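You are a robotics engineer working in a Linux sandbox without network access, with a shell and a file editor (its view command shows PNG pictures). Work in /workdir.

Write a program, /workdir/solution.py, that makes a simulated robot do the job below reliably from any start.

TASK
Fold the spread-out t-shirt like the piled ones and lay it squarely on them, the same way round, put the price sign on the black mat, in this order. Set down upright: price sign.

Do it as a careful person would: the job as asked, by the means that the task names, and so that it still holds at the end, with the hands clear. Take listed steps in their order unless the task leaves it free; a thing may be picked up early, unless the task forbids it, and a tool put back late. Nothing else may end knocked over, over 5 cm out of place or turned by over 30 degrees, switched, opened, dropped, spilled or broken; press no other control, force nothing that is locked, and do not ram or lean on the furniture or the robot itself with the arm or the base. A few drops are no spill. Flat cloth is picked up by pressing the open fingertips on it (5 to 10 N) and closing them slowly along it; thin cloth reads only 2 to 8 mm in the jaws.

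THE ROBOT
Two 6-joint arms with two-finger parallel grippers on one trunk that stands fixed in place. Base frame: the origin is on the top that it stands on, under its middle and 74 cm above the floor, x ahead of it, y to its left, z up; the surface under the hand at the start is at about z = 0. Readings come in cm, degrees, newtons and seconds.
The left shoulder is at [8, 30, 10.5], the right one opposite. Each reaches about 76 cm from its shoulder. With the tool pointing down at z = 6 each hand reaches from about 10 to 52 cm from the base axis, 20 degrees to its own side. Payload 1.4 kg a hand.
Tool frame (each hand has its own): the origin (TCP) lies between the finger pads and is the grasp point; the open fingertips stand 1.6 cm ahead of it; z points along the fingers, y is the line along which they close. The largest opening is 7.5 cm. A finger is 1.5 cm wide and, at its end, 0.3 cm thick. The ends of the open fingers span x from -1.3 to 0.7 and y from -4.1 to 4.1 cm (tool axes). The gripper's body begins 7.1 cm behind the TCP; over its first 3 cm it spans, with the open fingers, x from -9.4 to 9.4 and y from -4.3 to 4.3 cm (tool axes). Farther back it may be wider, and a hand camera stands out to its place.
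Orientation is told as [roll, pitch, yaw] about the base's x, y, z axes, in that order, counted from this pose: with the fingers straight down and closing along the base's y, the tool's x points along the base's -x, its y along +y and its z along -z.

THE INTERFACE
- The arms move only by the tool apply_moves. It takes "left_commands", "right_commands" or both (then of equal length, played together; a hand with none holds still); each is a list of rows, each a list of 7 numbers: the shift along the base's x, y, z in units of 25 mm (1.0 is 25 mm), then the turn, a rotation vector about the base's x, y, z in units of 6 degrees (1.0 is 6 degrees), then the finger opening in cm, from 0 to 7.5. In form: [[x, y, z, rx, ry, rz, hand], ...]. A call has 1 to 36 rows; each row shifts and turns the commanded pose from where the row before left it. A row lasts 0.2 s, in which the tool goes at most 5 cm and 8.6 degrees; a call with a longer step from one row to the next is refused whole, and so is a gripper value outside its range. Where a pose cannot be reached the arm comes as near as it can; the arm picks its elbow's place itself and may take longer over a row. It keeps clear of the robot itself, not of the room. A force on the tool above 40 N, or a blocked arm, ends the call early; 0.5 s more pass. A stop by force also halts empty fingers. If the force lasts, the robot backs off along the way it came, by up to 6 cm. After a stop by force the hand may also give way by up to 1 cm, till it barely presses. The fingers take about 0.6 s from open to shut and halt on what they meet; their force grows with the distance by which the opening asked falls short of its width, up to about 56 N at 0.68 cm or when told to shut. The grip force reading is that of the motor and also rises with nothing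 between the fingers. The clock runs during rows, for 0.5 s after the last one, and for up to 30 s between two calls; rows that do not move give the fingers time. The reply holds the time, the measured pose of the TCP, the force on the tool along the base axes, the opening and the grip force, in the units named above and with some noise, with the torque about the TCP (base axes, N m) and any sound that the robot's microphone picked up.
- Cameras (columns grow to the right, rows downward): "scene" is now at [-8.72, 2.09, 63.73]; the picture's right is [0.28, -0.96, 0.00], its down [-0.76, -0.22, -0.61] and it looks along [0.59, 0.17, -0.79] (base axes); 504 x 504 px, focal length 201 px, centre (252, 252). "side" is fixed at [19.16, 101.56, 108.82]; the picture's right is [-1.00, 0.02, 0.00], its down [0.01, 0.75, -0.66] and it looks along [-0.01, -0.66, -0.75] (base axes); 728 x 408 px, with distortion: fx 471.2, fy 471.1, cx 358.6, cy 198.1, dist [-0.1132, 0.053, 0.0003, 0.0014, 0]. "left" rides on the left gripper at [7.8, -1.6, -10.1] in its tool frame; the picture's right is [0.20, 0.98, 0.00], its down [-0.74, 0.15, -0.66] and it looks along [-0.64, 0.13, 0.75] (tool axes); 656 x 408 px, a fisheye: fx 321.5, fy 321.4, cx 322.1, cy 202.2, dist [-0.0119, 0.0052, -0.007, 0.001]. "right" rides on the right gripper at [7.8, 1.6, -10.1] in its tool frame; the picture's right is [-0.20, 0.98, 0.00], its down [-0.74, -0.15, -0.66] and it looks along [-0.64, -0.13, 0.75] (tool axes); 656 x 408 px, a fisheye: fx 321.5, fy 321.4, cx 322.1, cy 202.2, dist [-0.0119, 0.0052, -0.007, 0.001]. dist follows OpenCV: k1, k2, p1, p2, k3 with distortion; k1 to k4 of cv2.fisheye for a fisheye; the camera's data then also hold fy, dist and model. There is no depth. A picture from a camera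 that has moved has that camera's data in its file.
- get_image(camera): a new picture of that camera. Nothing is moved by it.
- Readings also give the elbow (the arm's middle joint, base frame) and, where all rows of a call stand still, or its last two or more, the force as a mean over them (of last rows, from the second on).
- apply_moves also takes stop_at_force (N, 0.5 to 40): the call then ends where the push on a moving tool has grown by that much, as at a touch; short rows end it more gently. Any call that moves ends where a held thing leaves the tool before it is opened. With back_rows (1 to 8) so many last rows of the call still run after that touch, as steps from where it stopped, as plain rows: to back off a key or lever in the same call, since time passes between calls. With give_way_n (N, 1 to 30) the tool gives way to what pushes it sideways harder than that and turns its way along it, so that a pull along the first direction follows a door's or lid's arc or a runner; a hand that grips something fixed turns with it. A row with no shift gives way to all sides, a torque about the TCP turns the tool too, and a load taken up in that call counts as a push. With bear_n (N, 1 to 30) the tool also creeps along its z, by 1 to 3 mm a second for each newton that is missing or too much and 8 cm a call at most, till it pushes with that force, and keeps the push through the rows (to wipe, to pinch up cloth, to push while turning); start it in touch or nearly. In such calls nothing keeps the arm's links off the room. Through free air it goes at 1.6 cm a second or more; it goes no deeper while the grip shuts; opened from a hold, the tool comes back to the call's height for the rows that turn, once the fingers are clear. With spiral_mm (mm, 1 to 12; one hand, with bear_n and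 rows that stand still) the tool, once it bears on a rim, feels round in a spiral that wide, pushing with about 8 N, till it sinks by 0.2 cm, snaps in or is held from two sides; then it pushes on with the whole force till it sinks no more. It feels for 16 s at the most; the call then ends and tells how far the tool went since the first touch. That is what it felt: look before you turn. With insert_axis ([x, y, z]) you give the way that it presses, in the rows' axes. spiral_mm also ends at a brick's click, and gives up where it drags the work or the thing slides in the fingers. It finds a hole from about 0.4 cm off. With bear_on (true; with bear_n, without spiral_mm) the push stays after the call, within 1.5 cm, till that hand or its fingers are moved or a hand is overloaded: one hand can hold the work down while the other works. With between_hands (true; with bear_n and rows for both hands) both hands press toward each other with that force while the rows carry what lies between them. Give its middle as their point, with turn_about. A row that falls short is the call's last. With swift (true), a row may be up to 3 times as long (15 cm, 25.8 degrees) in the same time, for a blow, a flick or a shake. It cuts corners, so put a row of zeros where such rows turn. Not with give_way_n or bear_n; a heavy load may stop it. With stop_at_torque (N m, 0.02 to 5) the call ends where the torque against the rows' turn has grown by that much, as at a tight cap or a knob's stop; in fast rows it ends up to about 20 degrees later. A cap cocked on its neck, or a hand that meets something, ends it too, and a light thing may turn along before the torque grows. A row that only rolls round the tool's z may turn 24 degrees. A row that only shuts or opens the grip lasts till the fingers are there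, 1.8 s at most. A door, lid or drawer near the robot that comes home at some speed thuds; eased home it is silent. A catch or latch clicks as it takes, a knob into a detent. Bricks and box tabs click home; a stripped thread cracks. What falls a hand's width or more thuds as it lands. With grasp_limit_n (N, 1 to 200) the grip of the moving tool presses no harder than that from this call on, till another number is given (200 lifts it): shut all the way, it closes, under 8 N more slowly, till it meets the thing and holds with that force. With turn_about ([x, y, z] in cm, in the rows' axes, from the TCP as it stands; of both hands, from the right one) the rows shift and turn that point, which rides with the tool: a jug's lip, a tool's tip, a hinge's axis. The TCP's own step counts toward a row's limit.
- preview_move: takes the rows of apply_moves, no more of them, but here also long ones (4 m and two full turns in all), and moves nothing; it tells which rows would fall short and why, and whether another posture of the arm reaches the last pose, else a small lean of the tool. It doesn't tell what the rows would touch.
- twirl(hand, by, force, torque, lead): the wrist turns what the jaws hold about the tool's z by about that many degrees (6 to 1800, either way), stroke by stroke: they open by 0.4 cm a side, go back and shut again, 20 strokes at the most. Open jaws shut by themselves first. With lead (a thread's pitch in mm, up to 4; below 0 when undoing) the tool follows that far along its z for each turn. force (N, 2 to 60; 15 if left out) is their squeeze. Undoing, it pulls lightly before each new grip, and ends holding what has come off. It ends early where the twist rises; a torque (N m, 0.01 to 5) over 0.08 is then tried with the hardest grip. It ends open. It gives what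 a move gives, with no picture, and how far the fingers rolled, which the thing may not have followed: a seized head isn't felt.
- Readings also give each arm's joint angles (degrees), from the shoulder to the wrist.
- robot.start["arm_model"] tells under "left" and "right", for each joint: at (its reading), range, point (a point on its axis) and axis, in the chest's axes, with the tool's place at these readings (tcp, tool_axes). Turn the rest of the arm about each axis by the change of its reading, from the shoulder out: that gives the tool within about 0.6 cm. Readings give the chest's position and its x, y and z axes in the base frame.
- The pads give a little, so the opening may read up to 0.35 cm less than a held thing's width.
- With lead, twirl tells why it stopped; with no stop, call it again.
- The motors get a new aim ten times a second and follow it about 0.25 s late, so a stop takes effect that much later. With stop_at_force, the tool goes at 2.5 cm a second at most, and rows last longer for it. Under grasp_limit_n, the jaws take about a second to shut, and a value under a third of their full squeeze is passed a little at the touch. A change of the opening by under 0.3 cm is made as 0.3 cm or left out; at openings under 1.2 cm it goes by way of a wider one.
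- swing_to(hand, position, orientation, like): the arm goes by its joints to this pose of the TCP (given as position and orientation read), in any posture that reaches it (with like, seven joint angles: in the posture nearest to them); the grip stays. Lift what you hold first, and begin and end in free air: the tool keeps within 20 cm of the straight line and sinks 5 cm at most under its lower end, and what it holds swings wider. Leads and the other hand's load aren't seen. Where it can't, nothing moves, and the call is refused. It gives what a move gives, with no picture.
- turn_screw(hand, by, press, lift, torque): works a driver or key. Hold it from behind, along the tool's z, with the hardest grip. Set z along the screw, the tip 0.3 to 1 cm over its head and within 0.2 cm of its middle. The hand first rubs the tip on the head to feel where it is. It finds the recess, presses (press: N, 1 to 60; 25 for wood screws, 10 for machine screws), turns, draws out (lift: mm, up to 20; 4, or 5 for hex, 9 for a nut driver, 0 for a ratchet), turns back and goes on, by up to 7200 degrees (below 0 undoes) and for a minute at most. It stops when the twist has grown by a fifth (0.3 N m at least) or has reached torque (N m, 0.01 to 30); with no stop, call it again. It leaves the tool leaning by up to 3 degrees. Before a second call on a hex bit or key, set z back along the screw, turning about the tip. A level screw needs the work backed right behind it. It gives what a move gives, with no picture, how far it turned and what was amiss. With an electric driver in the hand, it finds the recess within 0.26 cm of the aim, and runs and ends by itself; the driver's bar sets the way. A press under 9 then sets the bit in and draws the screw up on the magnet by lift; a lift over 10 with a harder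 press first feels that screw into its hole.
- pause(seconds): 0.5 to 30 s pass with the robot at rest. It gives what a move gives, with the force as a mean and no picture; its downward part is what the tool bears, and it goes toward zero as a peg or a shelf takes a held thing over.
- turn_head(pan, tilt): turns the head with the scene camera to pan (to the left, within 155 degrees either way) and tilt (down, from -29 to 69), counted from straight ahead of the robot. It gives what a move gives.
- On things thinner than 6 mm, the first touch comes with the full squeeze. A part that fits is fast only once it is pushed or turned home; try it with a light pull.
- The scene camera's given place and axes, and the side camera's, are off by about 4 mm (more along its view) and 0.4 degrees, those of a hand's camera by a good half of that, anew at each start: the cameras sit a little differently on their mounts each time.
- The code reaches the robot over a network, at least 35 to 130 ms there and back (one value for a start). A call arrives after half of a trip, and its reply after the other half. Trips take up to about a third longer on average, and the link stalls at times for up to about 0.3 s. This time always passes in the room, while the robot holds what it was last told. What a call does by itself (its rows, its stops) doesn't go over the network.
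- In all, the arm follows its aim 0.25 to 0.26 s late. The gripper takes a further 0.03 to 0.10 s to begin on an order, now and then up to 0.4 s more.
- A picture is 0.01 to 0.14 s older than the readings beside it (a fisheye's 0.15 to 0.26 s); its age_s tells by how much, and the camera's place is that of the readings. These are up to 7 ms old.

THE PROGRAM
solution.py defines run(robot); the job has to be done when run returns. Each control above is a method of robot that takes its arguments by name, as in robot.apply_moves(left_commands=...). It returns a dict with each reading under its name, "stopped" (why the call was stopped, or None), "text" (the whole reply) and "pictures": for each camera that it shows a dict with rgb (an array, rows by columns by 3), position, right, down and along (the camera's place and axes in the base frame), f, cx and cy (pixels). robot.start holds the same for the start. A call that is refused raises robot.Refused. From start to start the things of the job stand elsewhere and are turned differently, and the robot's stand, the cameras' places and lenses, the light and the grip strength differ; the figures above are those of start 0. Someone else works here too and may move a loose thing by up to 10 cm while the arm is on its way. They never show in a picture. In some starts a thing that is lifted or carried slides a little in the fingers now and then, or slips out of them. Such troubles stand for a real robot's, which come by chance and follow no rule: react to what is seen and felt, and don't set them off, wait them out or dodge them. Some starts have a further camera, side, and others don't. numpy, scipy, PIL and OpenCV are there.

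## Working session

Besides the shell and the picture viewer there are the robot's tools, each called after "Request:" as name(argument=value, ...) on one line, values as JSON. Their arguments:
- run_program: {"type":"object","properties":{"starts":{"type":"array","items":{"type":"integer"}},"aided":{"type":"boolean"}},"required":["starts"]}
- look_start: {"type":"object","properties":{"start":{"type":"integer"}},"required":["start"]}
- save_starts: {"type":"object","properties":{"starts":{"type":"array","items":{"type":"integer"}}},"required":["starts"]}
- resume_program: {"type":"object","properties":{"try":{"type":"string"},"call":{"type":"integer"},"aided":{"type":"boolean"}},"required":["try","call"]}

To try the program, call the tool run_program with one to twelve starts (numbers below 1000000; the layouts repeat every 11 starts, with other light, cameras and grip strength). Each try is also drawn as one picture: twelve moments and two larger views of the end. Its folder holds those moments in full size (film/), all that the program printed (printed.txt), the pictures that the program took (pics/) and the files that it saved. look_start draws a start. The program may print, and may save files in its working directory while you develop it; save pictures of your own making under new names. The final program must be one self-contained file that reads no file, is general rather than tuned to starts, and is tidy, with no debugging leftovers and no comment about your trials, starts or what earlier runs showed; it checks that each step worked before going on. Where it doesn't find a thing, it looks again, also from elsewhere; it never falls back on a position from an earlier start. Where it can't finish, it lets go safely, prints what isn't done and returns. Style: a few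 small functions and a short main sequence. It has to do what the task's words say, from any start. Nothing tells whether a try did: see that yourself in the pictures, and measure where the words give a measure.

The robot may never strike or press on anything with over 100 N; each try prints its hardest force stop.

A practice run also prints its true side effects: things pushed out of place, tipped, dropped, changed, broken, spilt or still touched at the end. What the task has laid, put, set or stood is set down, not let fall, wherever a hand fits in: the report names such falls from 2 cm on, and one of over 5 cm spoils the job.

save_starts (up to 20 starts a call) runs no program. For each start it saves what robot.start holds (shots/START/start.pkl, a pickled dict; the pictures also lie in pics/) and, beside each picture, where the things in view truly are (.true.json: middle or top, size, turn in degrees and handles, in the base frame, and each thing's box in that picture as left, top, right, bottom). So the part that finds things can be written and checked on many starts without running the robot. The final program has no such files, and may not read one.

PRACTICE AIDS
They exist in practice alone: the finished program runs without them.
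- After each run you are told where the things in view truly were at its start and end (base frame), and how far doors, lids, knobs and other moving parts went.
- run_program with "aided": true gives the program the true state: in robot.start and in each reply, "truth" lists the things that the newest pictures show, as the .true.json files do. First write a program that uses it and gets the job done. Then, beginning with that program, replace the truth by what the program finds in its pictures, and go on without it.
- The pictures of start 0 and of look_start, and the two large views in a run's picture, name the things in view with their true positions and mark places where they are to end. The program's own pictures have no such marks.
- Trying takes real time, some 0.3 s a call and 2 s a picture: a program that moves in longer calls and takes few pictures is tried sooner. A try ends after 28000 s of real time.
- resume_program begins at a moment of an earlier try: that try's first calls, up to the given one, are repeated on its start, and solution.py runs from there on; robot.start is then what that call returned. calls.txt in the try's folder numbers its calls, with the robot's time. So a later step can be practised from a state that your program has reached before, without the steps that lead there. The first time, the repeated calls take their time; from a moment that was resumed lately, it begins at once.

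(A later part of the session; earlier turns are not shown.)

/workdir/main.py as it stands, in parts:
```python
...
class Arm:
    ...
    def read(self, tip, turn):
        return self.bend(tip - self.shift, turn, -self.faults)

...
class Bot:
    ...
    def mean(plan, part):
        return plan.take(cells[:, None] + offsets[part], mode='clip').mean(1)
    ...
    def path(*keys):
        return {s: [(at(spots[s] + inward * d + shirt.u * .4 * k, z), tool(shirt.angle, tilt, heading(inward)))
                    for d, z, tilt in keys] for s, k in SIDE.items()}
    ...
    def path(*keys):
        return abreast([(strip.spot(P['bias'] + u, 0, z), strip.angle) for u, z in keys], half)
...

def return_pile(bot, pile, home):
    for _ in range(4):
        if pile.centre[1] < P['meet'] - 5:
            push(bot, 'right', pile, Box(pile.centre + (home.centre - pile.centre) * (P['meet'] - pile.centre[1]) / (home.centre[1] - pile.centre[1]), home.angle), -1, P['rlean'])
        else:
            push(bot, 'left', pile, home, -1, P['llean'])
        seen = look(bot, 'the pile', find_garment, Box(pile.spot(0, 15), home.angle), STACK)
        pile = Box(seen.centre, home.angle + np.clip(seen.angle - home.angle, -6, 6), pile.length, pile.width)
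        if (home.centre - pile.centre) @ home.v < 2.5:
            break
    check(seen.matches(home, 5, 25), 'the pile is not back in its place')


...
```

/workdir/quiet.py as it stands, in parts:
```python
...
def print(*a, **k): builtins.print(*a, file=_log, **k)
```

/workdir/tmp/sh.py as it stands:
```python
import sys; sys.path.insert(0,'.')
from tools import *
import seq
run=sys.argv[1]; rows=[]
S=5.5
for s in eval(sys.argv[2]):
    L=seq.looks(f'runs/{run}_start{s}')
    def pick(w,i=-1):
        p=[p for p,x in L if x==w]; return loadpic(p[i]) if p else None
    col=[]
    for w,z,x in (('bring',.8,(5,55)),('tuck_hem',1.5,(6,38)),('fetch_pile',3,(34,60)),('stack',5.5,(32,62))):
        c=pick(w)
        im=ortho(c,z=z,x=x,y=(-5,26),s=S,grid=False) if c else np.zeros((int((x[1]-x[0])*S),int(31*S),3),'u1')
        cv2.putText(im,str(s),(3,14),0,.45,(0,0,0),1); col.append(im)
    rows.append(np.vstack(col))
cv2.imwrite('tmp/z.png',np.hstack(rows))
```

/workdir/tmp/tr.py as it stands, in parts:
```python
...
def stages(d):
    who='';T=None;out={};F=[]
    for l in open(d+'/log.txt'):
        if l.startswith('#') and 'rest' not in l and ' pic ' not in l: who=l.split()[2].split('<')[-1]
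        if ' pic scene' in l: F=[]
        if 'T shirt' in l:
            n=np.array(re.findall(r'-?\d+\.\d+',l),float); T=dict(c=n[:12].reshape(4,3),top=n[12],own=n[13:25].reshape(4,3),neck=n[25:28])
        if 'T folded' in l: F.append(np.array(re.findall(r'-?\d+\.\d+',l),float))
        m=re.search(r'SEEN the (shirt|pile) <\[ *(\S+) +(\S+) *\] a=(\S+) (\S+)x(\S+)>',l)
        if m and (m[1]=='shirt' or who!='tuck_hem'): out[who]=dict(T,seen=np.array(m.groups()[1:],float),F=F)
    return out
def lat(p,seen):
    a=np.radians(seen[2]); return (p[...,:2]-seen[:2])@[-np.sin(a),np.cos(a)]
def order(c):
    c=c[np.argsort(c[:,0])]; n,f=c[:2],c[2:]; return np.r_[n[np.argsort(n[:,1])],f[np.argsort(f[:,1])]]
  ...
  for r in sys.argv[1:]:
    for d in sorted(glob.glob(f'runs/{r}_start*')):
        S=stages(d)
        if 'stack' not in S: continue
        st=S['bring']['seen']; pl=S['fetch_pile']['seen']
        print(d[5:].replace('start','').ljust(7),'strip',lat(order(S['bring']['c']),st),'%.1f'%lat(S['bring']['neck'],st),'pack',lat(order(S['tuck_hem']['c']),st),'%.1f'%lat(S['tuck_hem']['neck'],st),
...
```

```bash
cd /workdir; cat > tmp/fin.py <<'E'
import sys; sys.path.insert(0,'tmp')
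from tr import *
for r in sys.argv[1:]:
    for d in sorted(glob.glob(f'runs/{r}_start*')):
        txt=open(d+'/log.txt').read()
        S=stages(d)
        flags=re.findall(r'^#\d+ \d+s (\S+).*STOP (.{0,60})',txt,re.M)+re.findall(r'REFUSED.*|Stopped.*',txt)
        jaws=[l for l in txt.split('\n') if re.match(r'#\d+ \d+s pinch',l)]
        g=[re.findall(r' g(\d\.\d+)',l) for l in jaws]; g=['/'.join(x[1:] for x in b) for a,b in zip(g,g[1:]) if float(a[0])<1.2 and float(b[0])<1.2]
        if 'return_pile' not in S: print(d[5:],flags); continue
        R=S['return_pile']; F=sorted(R['F'],key=lambda f:-f[2])
        if len(F)<2: print(d,'no truth',flags); continue
        top,low=F; a=np.radians(top[3]-90); U=np.array([np.cos(a),np.sin(a)]); V=np.array([-U[1],U[0]])
        c=order(R['c'])[:,:2]-top[:2]; n=R['neck'][:2]-top[:2]
        print(d[5:].replace('start','').ljust(7),'v',c@V,'u',c@U,'neck %.1f %.1f'%(n@U,n@V),'top %.1f'%R['top'],'hem',(R['own'][:2,:2]-top[:2])@U,'top-low',top[:2]-low[:2],'%.0f'%(top[3]-low[3]),*g,flags or '')
E
python3 tmp/fin.py 034 035 | cut -c1-260; python3 tmp/tr.py 035; python3 tmp/sh.py 035 "[13,28,23,26,4,25,27,30]"
```

```text
034_12  v [-7.1 12.7 -9.1  8.6] u [-10.3  -7.6   8.8  10.6] neck -10.6 2.5 top 7.4 hem [-10.6  -7. ] top-low [1.2 0. ] 2 [('carry_sign<move_sign', 'None time_s: 345.8 left_position: [9.53, -12.19, 5.86] left_'), ('carry_sign<move_sign', 'None time_s: 346.6 lef
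034_start13 ['Stopped: the controller broke the call off; the robot may have moved. Not done: fold the shirt, lay it on the pile, put the sign on the mat.']
034_14  v [-9.2  9.2 -8.1  8.5] u [-8.8 -9.6 10.7 11.3] neck -10.6 0.0 top 7.2 hem [-8.8 -7.9] top-low [1. 0.] 0 
034_15  v [-8.6 10.7 -8.9  9.6] u [-10.3 -10.3  10.5  10.6] neck -11.3 0.9 top 7.2 hem [-8.2 -8.5] top-low [1.4 0.2] -2 
034_start16 ['Stopped: the controller broke the call off; the robot may have moved. Not done: lay it on the pile, put the sign on the mat.']
034_17  v [-7.6 10.9 -9.5  8.4] u [-10.1  -9.3   9.2  11. ] neck -10.7 2.0 top 7.4 hem [-9.2 -7.3] top-low [0.9 0. ] 0 
034_start19 ['Stopped: the controller broke the call off; the robot may have moved. Not done: lay it on the pile, put the sign on the mat.']
034_20  v [-9.2 10.9 -8.8  8.4] u [ -9.5 -10.   10.8  10.7] neck -11.3 0.5 top 7.6 hem [-8.6 -7.7] top-low [1.  0.3] -2 
034_21  v [-9.3 11.  -6.6 11.2] u [ -8.8 -10.   10.6  10.5] neck -10.4 0.2 top 7.6 hem [-9.5 -8.4] top-low [ 1.  -0.1] 0 
034_22  v [-6.8 12.6 -9.  10. ] u [-10.2  -8.7  10.1  11.7] neck -10.6 3.1 top 7.1 hem [-8.3 -7.2] top-low [ 0.8 -0.2] 0 
034_start4 ['Stopped: the controller broke the call off; the robot may have moved. Not done: fold the shirt, lay it on the pile, put the sign on the mat.']
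034_7   v [-9.4 10.7 -8.4  8.5] u [-10.3 -11.5   8.4   9. ] neck -12.4 1.4 top 7.5 hem [-10.8  -9.3] top-low [ 1.8 -0.1] -3 
035_13  v [-8.1 11.8 -8.3  8.7] u [-11.   -9.8   8.7   9.4] neck -12.1 2.5 top 8.3 hem [ 1.3 -9.1] top-low [ 1.9 -0.1] 0 .30/.44 .30/.30 .70/.63 .70/.70 [('take_sign<move_sign', 'None time_s: 58.1 left_position: [9.81, -13.42, 3.55] left_o')]
035_16  v [-9.6  8.6 -8.   9.3] u [ -9.2 -11.3  10.7   9.8] neck -11.4 0.1 top 7.6 hem [-8. -9.] top-low [1.  0.5] -4 .32/.34 .53/.31 .66/.74 .82/.80 [('take_sign<move_sign', 'None time_s: 341.1 left_position: [2.61, -11.74, 3.47] left_')]
035_19  v [-10.2  10.1  -8.7   8.7] u [-8.2 -9.5 10.7 10.9] neck -10.4 -0.0 top 7.3 hem [-8.7 -8.7] top-low [1.3 0.6] -3 .48/.48 .46/.44 .63/.65 .71/.77 [('push<return_pile', 'stopped in row 2 (left hand): the force on the tool passed i')]
035_23  v [-8.2 11.  -7.7  9.4] u [-8.3 -8.7 12.2 12.1] neck -9.7 2.5 top 7.2 hem [-6.6 -6.8] top-low [ 1.1 -0.2] 0 .28/.41 .28/.41 .67/.67 .62/.81 [('carry_sign<move_sign', 'None time_s: 361.8 left_position: [7.94, -12.16, 4.78] left_'), ('carry_sign<move_sig
035_24  v [-7.6 11.5 -7.5  9.6] u [-9.9 -9.3 11.1 11.5] neck -10.7 1.8 top 7.1 hem [-7.  -6.4] top-low [1.  0.1] 1 .46/.32 .30/.46 .73/.78 .62/.59 
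035_25  v [-8.2 11.1 -8.8  8.2] u [-10.3  -9.3   9.9  11.6] neck -10.8 1.6 top 7.4 hem [-7.9 -7.9] top-low [1.4 0.1] 0 .54/.34 .31/.58 .68/.71 .82/.78 [('take_sign<move_sign', 'None time_s: 413.1 left_position: [1.74, -14.19, 3.68] left_')]
035_26  v [-8.2 10.2 -8.2  9.2] u [-10.  -10.7  11.4  11. ] neck -11.4 2.4 top 7.1 hem [-6.3 -7.2] top-low [1.5 0.2] 0 .29/.36 .29/.50 .72/.70 .82/.79 
035_27  v [-8.1 10.  -8.3  8.3] u [-10.7  -9.9  10.6  10.8] neck -11.1 1.7 top 7.5 hem [-7.2 -7.9] top-low [1.2 0.6] -2 .53/.33 .26/.30 .79/.69 [('pinch<pinch_across<stack', 'stopped in row 6 (left hand): the held thing left the tool; ')]
035_28  v [-8.9  9.8 -8.8  8. ] u [-11.8 -12.6   7.    8.6] neck -12.5 0.1 top 8.2 hem [-0.8 -9.1] top-low [ 3.1 -0.2] -3 .29/.35 .29/.45 .61/.70 .58/.90 
035_29  v [-7.6  8.8 -7.9  8.7] u [-8.8 -9.8 11.5 11.8] neck -9.9 1.1 top 7.3 hem [-7.8 -7.3] top-low [1.1 0. ] 0 .29/.35 .28/.50 .70/.74 .85/.85 
035_30  v [-11.2   7.6  -8.2   9.7] u [ -8.2 -11.3  11.5   9.3] neck -11.0 -2.1 top 7.4 hem [-7.1 -7.5] top-low [1.1 1.1] -6 .44/.46 .29/.32 .55/.53 [('pinch<pinch_across<stack', 'stopped in row 6 (right hand): the held thing left the tool;')]
035_4   v [-8.   9.8 -9.1  8.4] u [-11.  -10.7  10.7  10.9] neck -11.8 0.9 top 7.2 hem [-8.  -7.1] top-low [1.1 0.2] 2 .39/.31 .27/.35 .70/.74 .51/.70 
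035_13  strip [-8.1  9.2 -9.  10.2] 0.1 pack [-8.2 10.5 -9.6  8.9] 1.2 pile a-0.3 v0.2 stack [-9.  10.9 -8.9  8.1] 1.6
035_16  strip [-8.4  9.3 -7.9 10.3] 0.7 pack [-7.4 10.9 -7.9 11. ] 2.4 pile a0.0 v-0.4 stack [-10.2   8.1  -7.8   8.9] -0.4
035_19  strip [-8.   8.3 -9.1  9.9] -0.5 pack [-7.6 10.2 -9.2 11. ] 0.3 pile a-0.4 v-0.3 stack [-10.4   9.5  -9.    7.8] -0.6
035_23  strip [-9.1  7.9 -9.8  9.8] 0.5 pack [-8.6  6.2 -8.8  8.1] 0.9 pile a0.5 v0.5 stack [-9.4  9.8 -9.3  8.1] 1.3
035_24  strip [-7.9  8.9 -9.2  9.4] -0.0 pack [-7.7  9.8 -8.5  8.2] 0.9 pile a0.1 v0.7 stack [-9.1 10.4 -8.9  7.8] 0.5
035_25  strip [-8.   8.6 -9.1  9.5] -0.1 pack [-7.7 10.  -8.1 11.3] 1.0 pile a0.5 v0.3 stack [-9.  10.3 -8.8  8. ] 0.8
035_26  strip [-9.   8.3 -9.   8.2] 0.6 pack [-8.   9.6 -8.8  8.2] 1.8 pile a-0.1 v-0.4 stack [-9.4  8.8 -9.5  7.2] 1.0
035_27  strip [-8.5  7.9 -8.7 10. ] 0.2 pack [-7.4  6.8 -8.5  8.7] 1.5 pile a0.0 v-0.0 stack [-9.2  9.1 -8.6  7.6] 0.7
035_28  strip [-9.4  9.2 -8.6  9. ] -0.9 pack [-9.3  9.4 -8.7  8.8] -0.6 pile a0.6 v0.5 stack [-11.1   7.2  -8.5   8.1] -2.4
035_29  strip [-7.8  7.6 -9.6  9.4] 0.0 pack [-7.4  8.2 -9.  10.1] 0.5 pile a0.3 v0.6 stack [-9.3  7.1 -9.1  6.9] -0.6
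035_30  strip [-8.3  8.  -9.3  9.4] -1.2 pack [-7.6  9.3 -9.1  8.5] 0.1 pile a-0.7 v-0.3 stack [-11.2   6.3  -9.4   8.2] -3.3
035_4   strip [-8.5  8.9 -9.3  9.5] 0.2 pack [-8.1  9.6 -8.3  8. ] 0.8 pile a-0.4 v0.4 stack [-9.2  9.3 -9.6  7.6] -0.2
```

View /workdir/tmp/z.png

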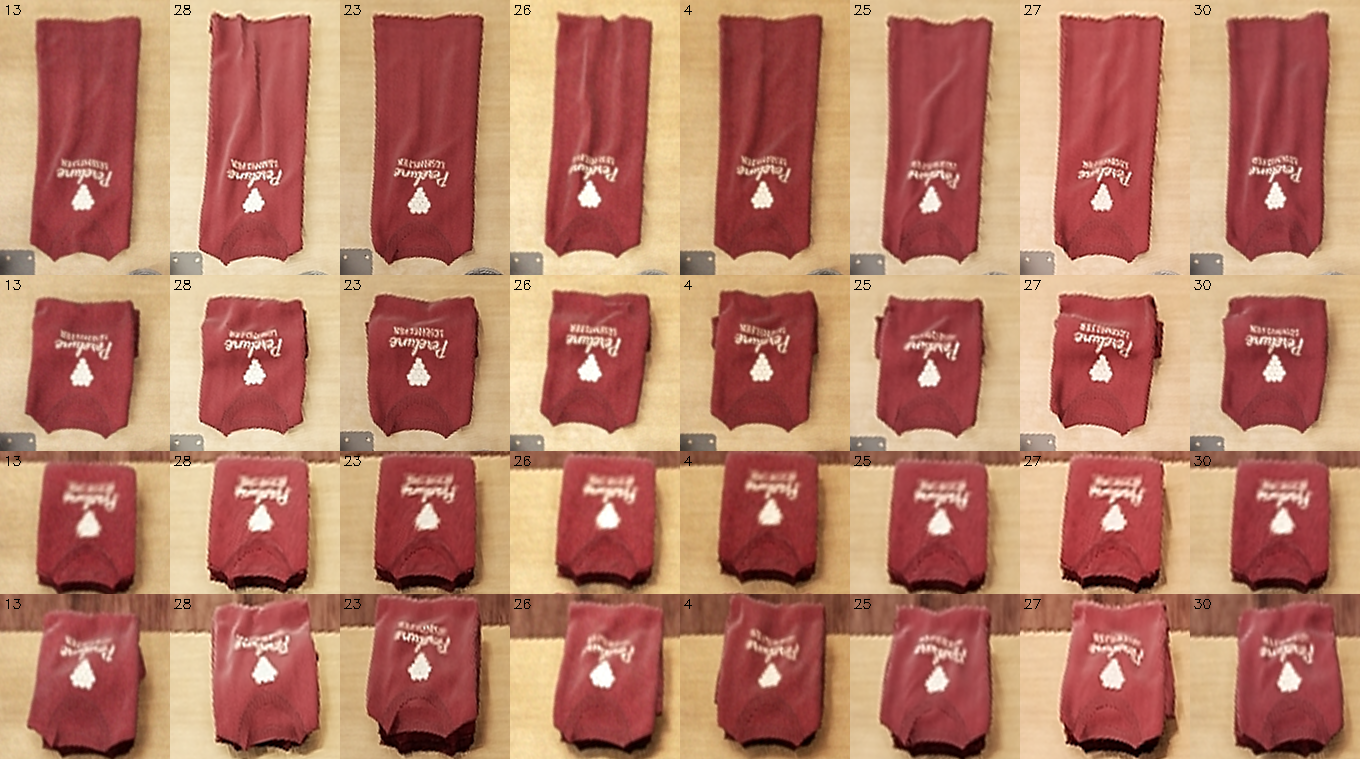

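```bash
cd /workdir && cat > tmp/hs.py <<'E'
import sys; sys.path.insert(0,'tmp')
from tr import *
def tips(l): return np.array([re.search(rf'\|{s} \[([^\]]*)\]',l)[1].split() for s in 'lr'],float)
X=[]
for r in sys.argv[1:]:
    for d in sorted(glob.glob(f'runs/{r}_start*')):
        S=stages(d)
        if 'stack' not in S: continue
        L=[l for l in open(d+'/log.txt') if re.match(r'#\d+ \d+s ',l)]
        try:
            i=[k for k,l in enumerate(L) if l.split()[2]=='stack'][-1]; j=[k for k,l in enumerate(L) if l.split()[2]=='tuck_hem']
            i0=[k for k,l in enumerate(L) if l.split()[2]=='stack'][0]
            p,e=tips(L[i0-1]),tips(L[i]); p0,e0=tips(L[j[0]-1]),tips(L[j[-1]])
        except Exception as ex: print(d,ex); continue
        st=S['bring']['seen']; pl=S['fetch_pile']['seen']; K=S['tuck_hem']; Z=S['stack']
        yaw=lambda t:-np.degrees(np.arctan2(t[0,0]-t[1,0],t[0,1]-t[1,1]))
        n0=lat(K['neck'],pl); n1=lat(Z['neck'],pl)
        print(d[5:].replace('start','').ljust(7),'tuck yaw %5.1f neck %4.1f'%(yaw(e0)-yaw(p0),lat(K['neck']-S['bring']['neck']+np.r_[st[:2],0],st)),'| hem-pinch',K['own'][:2,0]-p[::-1,0],'hem after',Z['own'][:2,0]-Z['neck'][0],'| yaw %5.1f %5.1f'%(yaw(p)-pl[2],yaw(e)-pl[2]),'v %4.1f %4.1f'%(lat(p.mean(0),pl),lat(e.mean(0),pl)),'span %.1f %.1f'%(p[0,1]-p[1,1],e[0,1]-e[1,1]),'z',e[:,2],'neck %4.1f -> %4.1f'%(n0,n1))
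        X.append([1,n0,yaw(e)-yaw(p),lat(e.mean(0),pl)-lat(p.mean(0),pl),n1])
X=np.array(X); w=np.linalg.lstsq(X[:,:-1],X[:,-1],rcond=None)[0]; print(np.round(w,2).tolist(),X[:,-1].std(),(X[:,:-1]@w-X[:,-1]).std())
E
python3 tmp/hs.py 033 034 035
```

```text
033_0   tuck yaw   4.0 neck  0.2 | hem-pinch [ 1.5 -1.7] hem after [3.8 4.5] | yaw  -5.0  -1.3 v  0.6  0.1 span 13.7 14.3 z [7.  6.6] neck  1.9 -> -0.5
033_1   tuck yaw   2.5 neck  0.6 | hem-pinch [3.5 0.3] hem after [0.7 3.1] | yaw  -5.2   0.3 v  1.6 -0.4 span 14.0 15.0 z [6.8 6.7] neck  1.7 -> -2.0
033_10  tuck yaw   3.2 neck  0.6 | hem-pinch [ 0.3 -2.2] hem after [5.  4.8] | yaw  -4.6  -1.8 v  1.5  0.0 span 12.9 13.6 z [7.  7.1] neck  2.8 -> -0.6
033_11  tuck yaw   2.2 neck  0.9 | hem-pinch [-0.1 -1.7] hem after [5.6 3.7] | yaw  -9.1  -0.8 v  1.1 -0.1 span 12.8 13.9 z [7.1 6.7] neck  3.7 -> -2.0
033_2   tuck yaw   2.1 neck  0.9 | hem-pinch [3.  0.3] hem after [1.9 2.9] | yaw  -6.0  -3.3 v  0.7  0.3 span 13.2 14.0 z [7.  6.8] neck  1.4 -> -0.1
033_3   tuck yaw   2.6 neck  0.5 | hem-pinch [2.1 0. ] hem after [1.8 3. ] | yaw  -3.9  -1.7 v  0.1 -0.1 span 13.1 13.7 z [6.9 6. ] neck  1.0 ->  0.7
033_4   tuck yaw   2.3 neck  1.0 | hem-pinch [-0.3 -2.1] hem after [4.6 4.3] | yaw  -5.8  -0.4 v  1.2 -0.1 span 12.6 13.4 z [6.5 6.4] neck  2.6 ->  0.7
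033_5   tuck yaw   4.7 neck  1.2 | hem-pinch [ 2.9 -0.4] hem after [2.8 1.8] | yaw  -7.9  -2.9 v  0.7 -0.2 span 12.0 13.4 z [6.7 6.1] neck  1.6 -> -2.4
033_6   tuck yaw   4.0 neck  0.1 | hem-pinch [ 0.6 -2.5] hem after [3.7 3.6] | yaw  -5.1  -0.4 v  0.4 -0.1 span 14.2 15.0 z [7.2 6.9] neck  0.1 -> -2.4
033_8   tuck yaw   4.5 neck  0.4 | hem-pinch [ 2.9 -0.9] hem after [2.7 4.1] | yaw  -7.7  -0.8 v  1.5 -0.0 span 11.8 12.9 z [6.6 6.2] neck  2.6 -> -0.7
033_9   tuck yaw   4.0 neck  0.9 | hem-pinch [ 2.  -2.2] hem after [3.3 3.2] | yaw  -5.3   0.8 v  0.6 -0.2 span 13.0 14.0 z [6.7 6.4] neck  1.8 -> -0.9
runs/034_start12 list index out of range
runs/034_start14 list index out of range
runs/034_start15 list index out of range
runs/034_start17 list index out of range
runs/034_start20 list index out of range
runs/034_start21 list index out of range
runs/034_start22 list index out of range
runs/034_start7 list index out of range
runs/035_start13 list index out of range
runs/035_start16 list index out of range
runs/035_start19 list index out of range
runs/035_start23 list index out of range
runs/035_start24 list index out of range
runs/035_start25 list index out of range
runs/035_start26 list index out of range
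runs/035_start27 list index out of range
runs/035_start28 list index out of range
runs/035_start29 list index out of range
runs/035_start30 list index out of range
runs/035_start4 list index out of range
[0.21, 0.7, -0.39, 0.59] 1.0840856212308836 0.802436184063147
```

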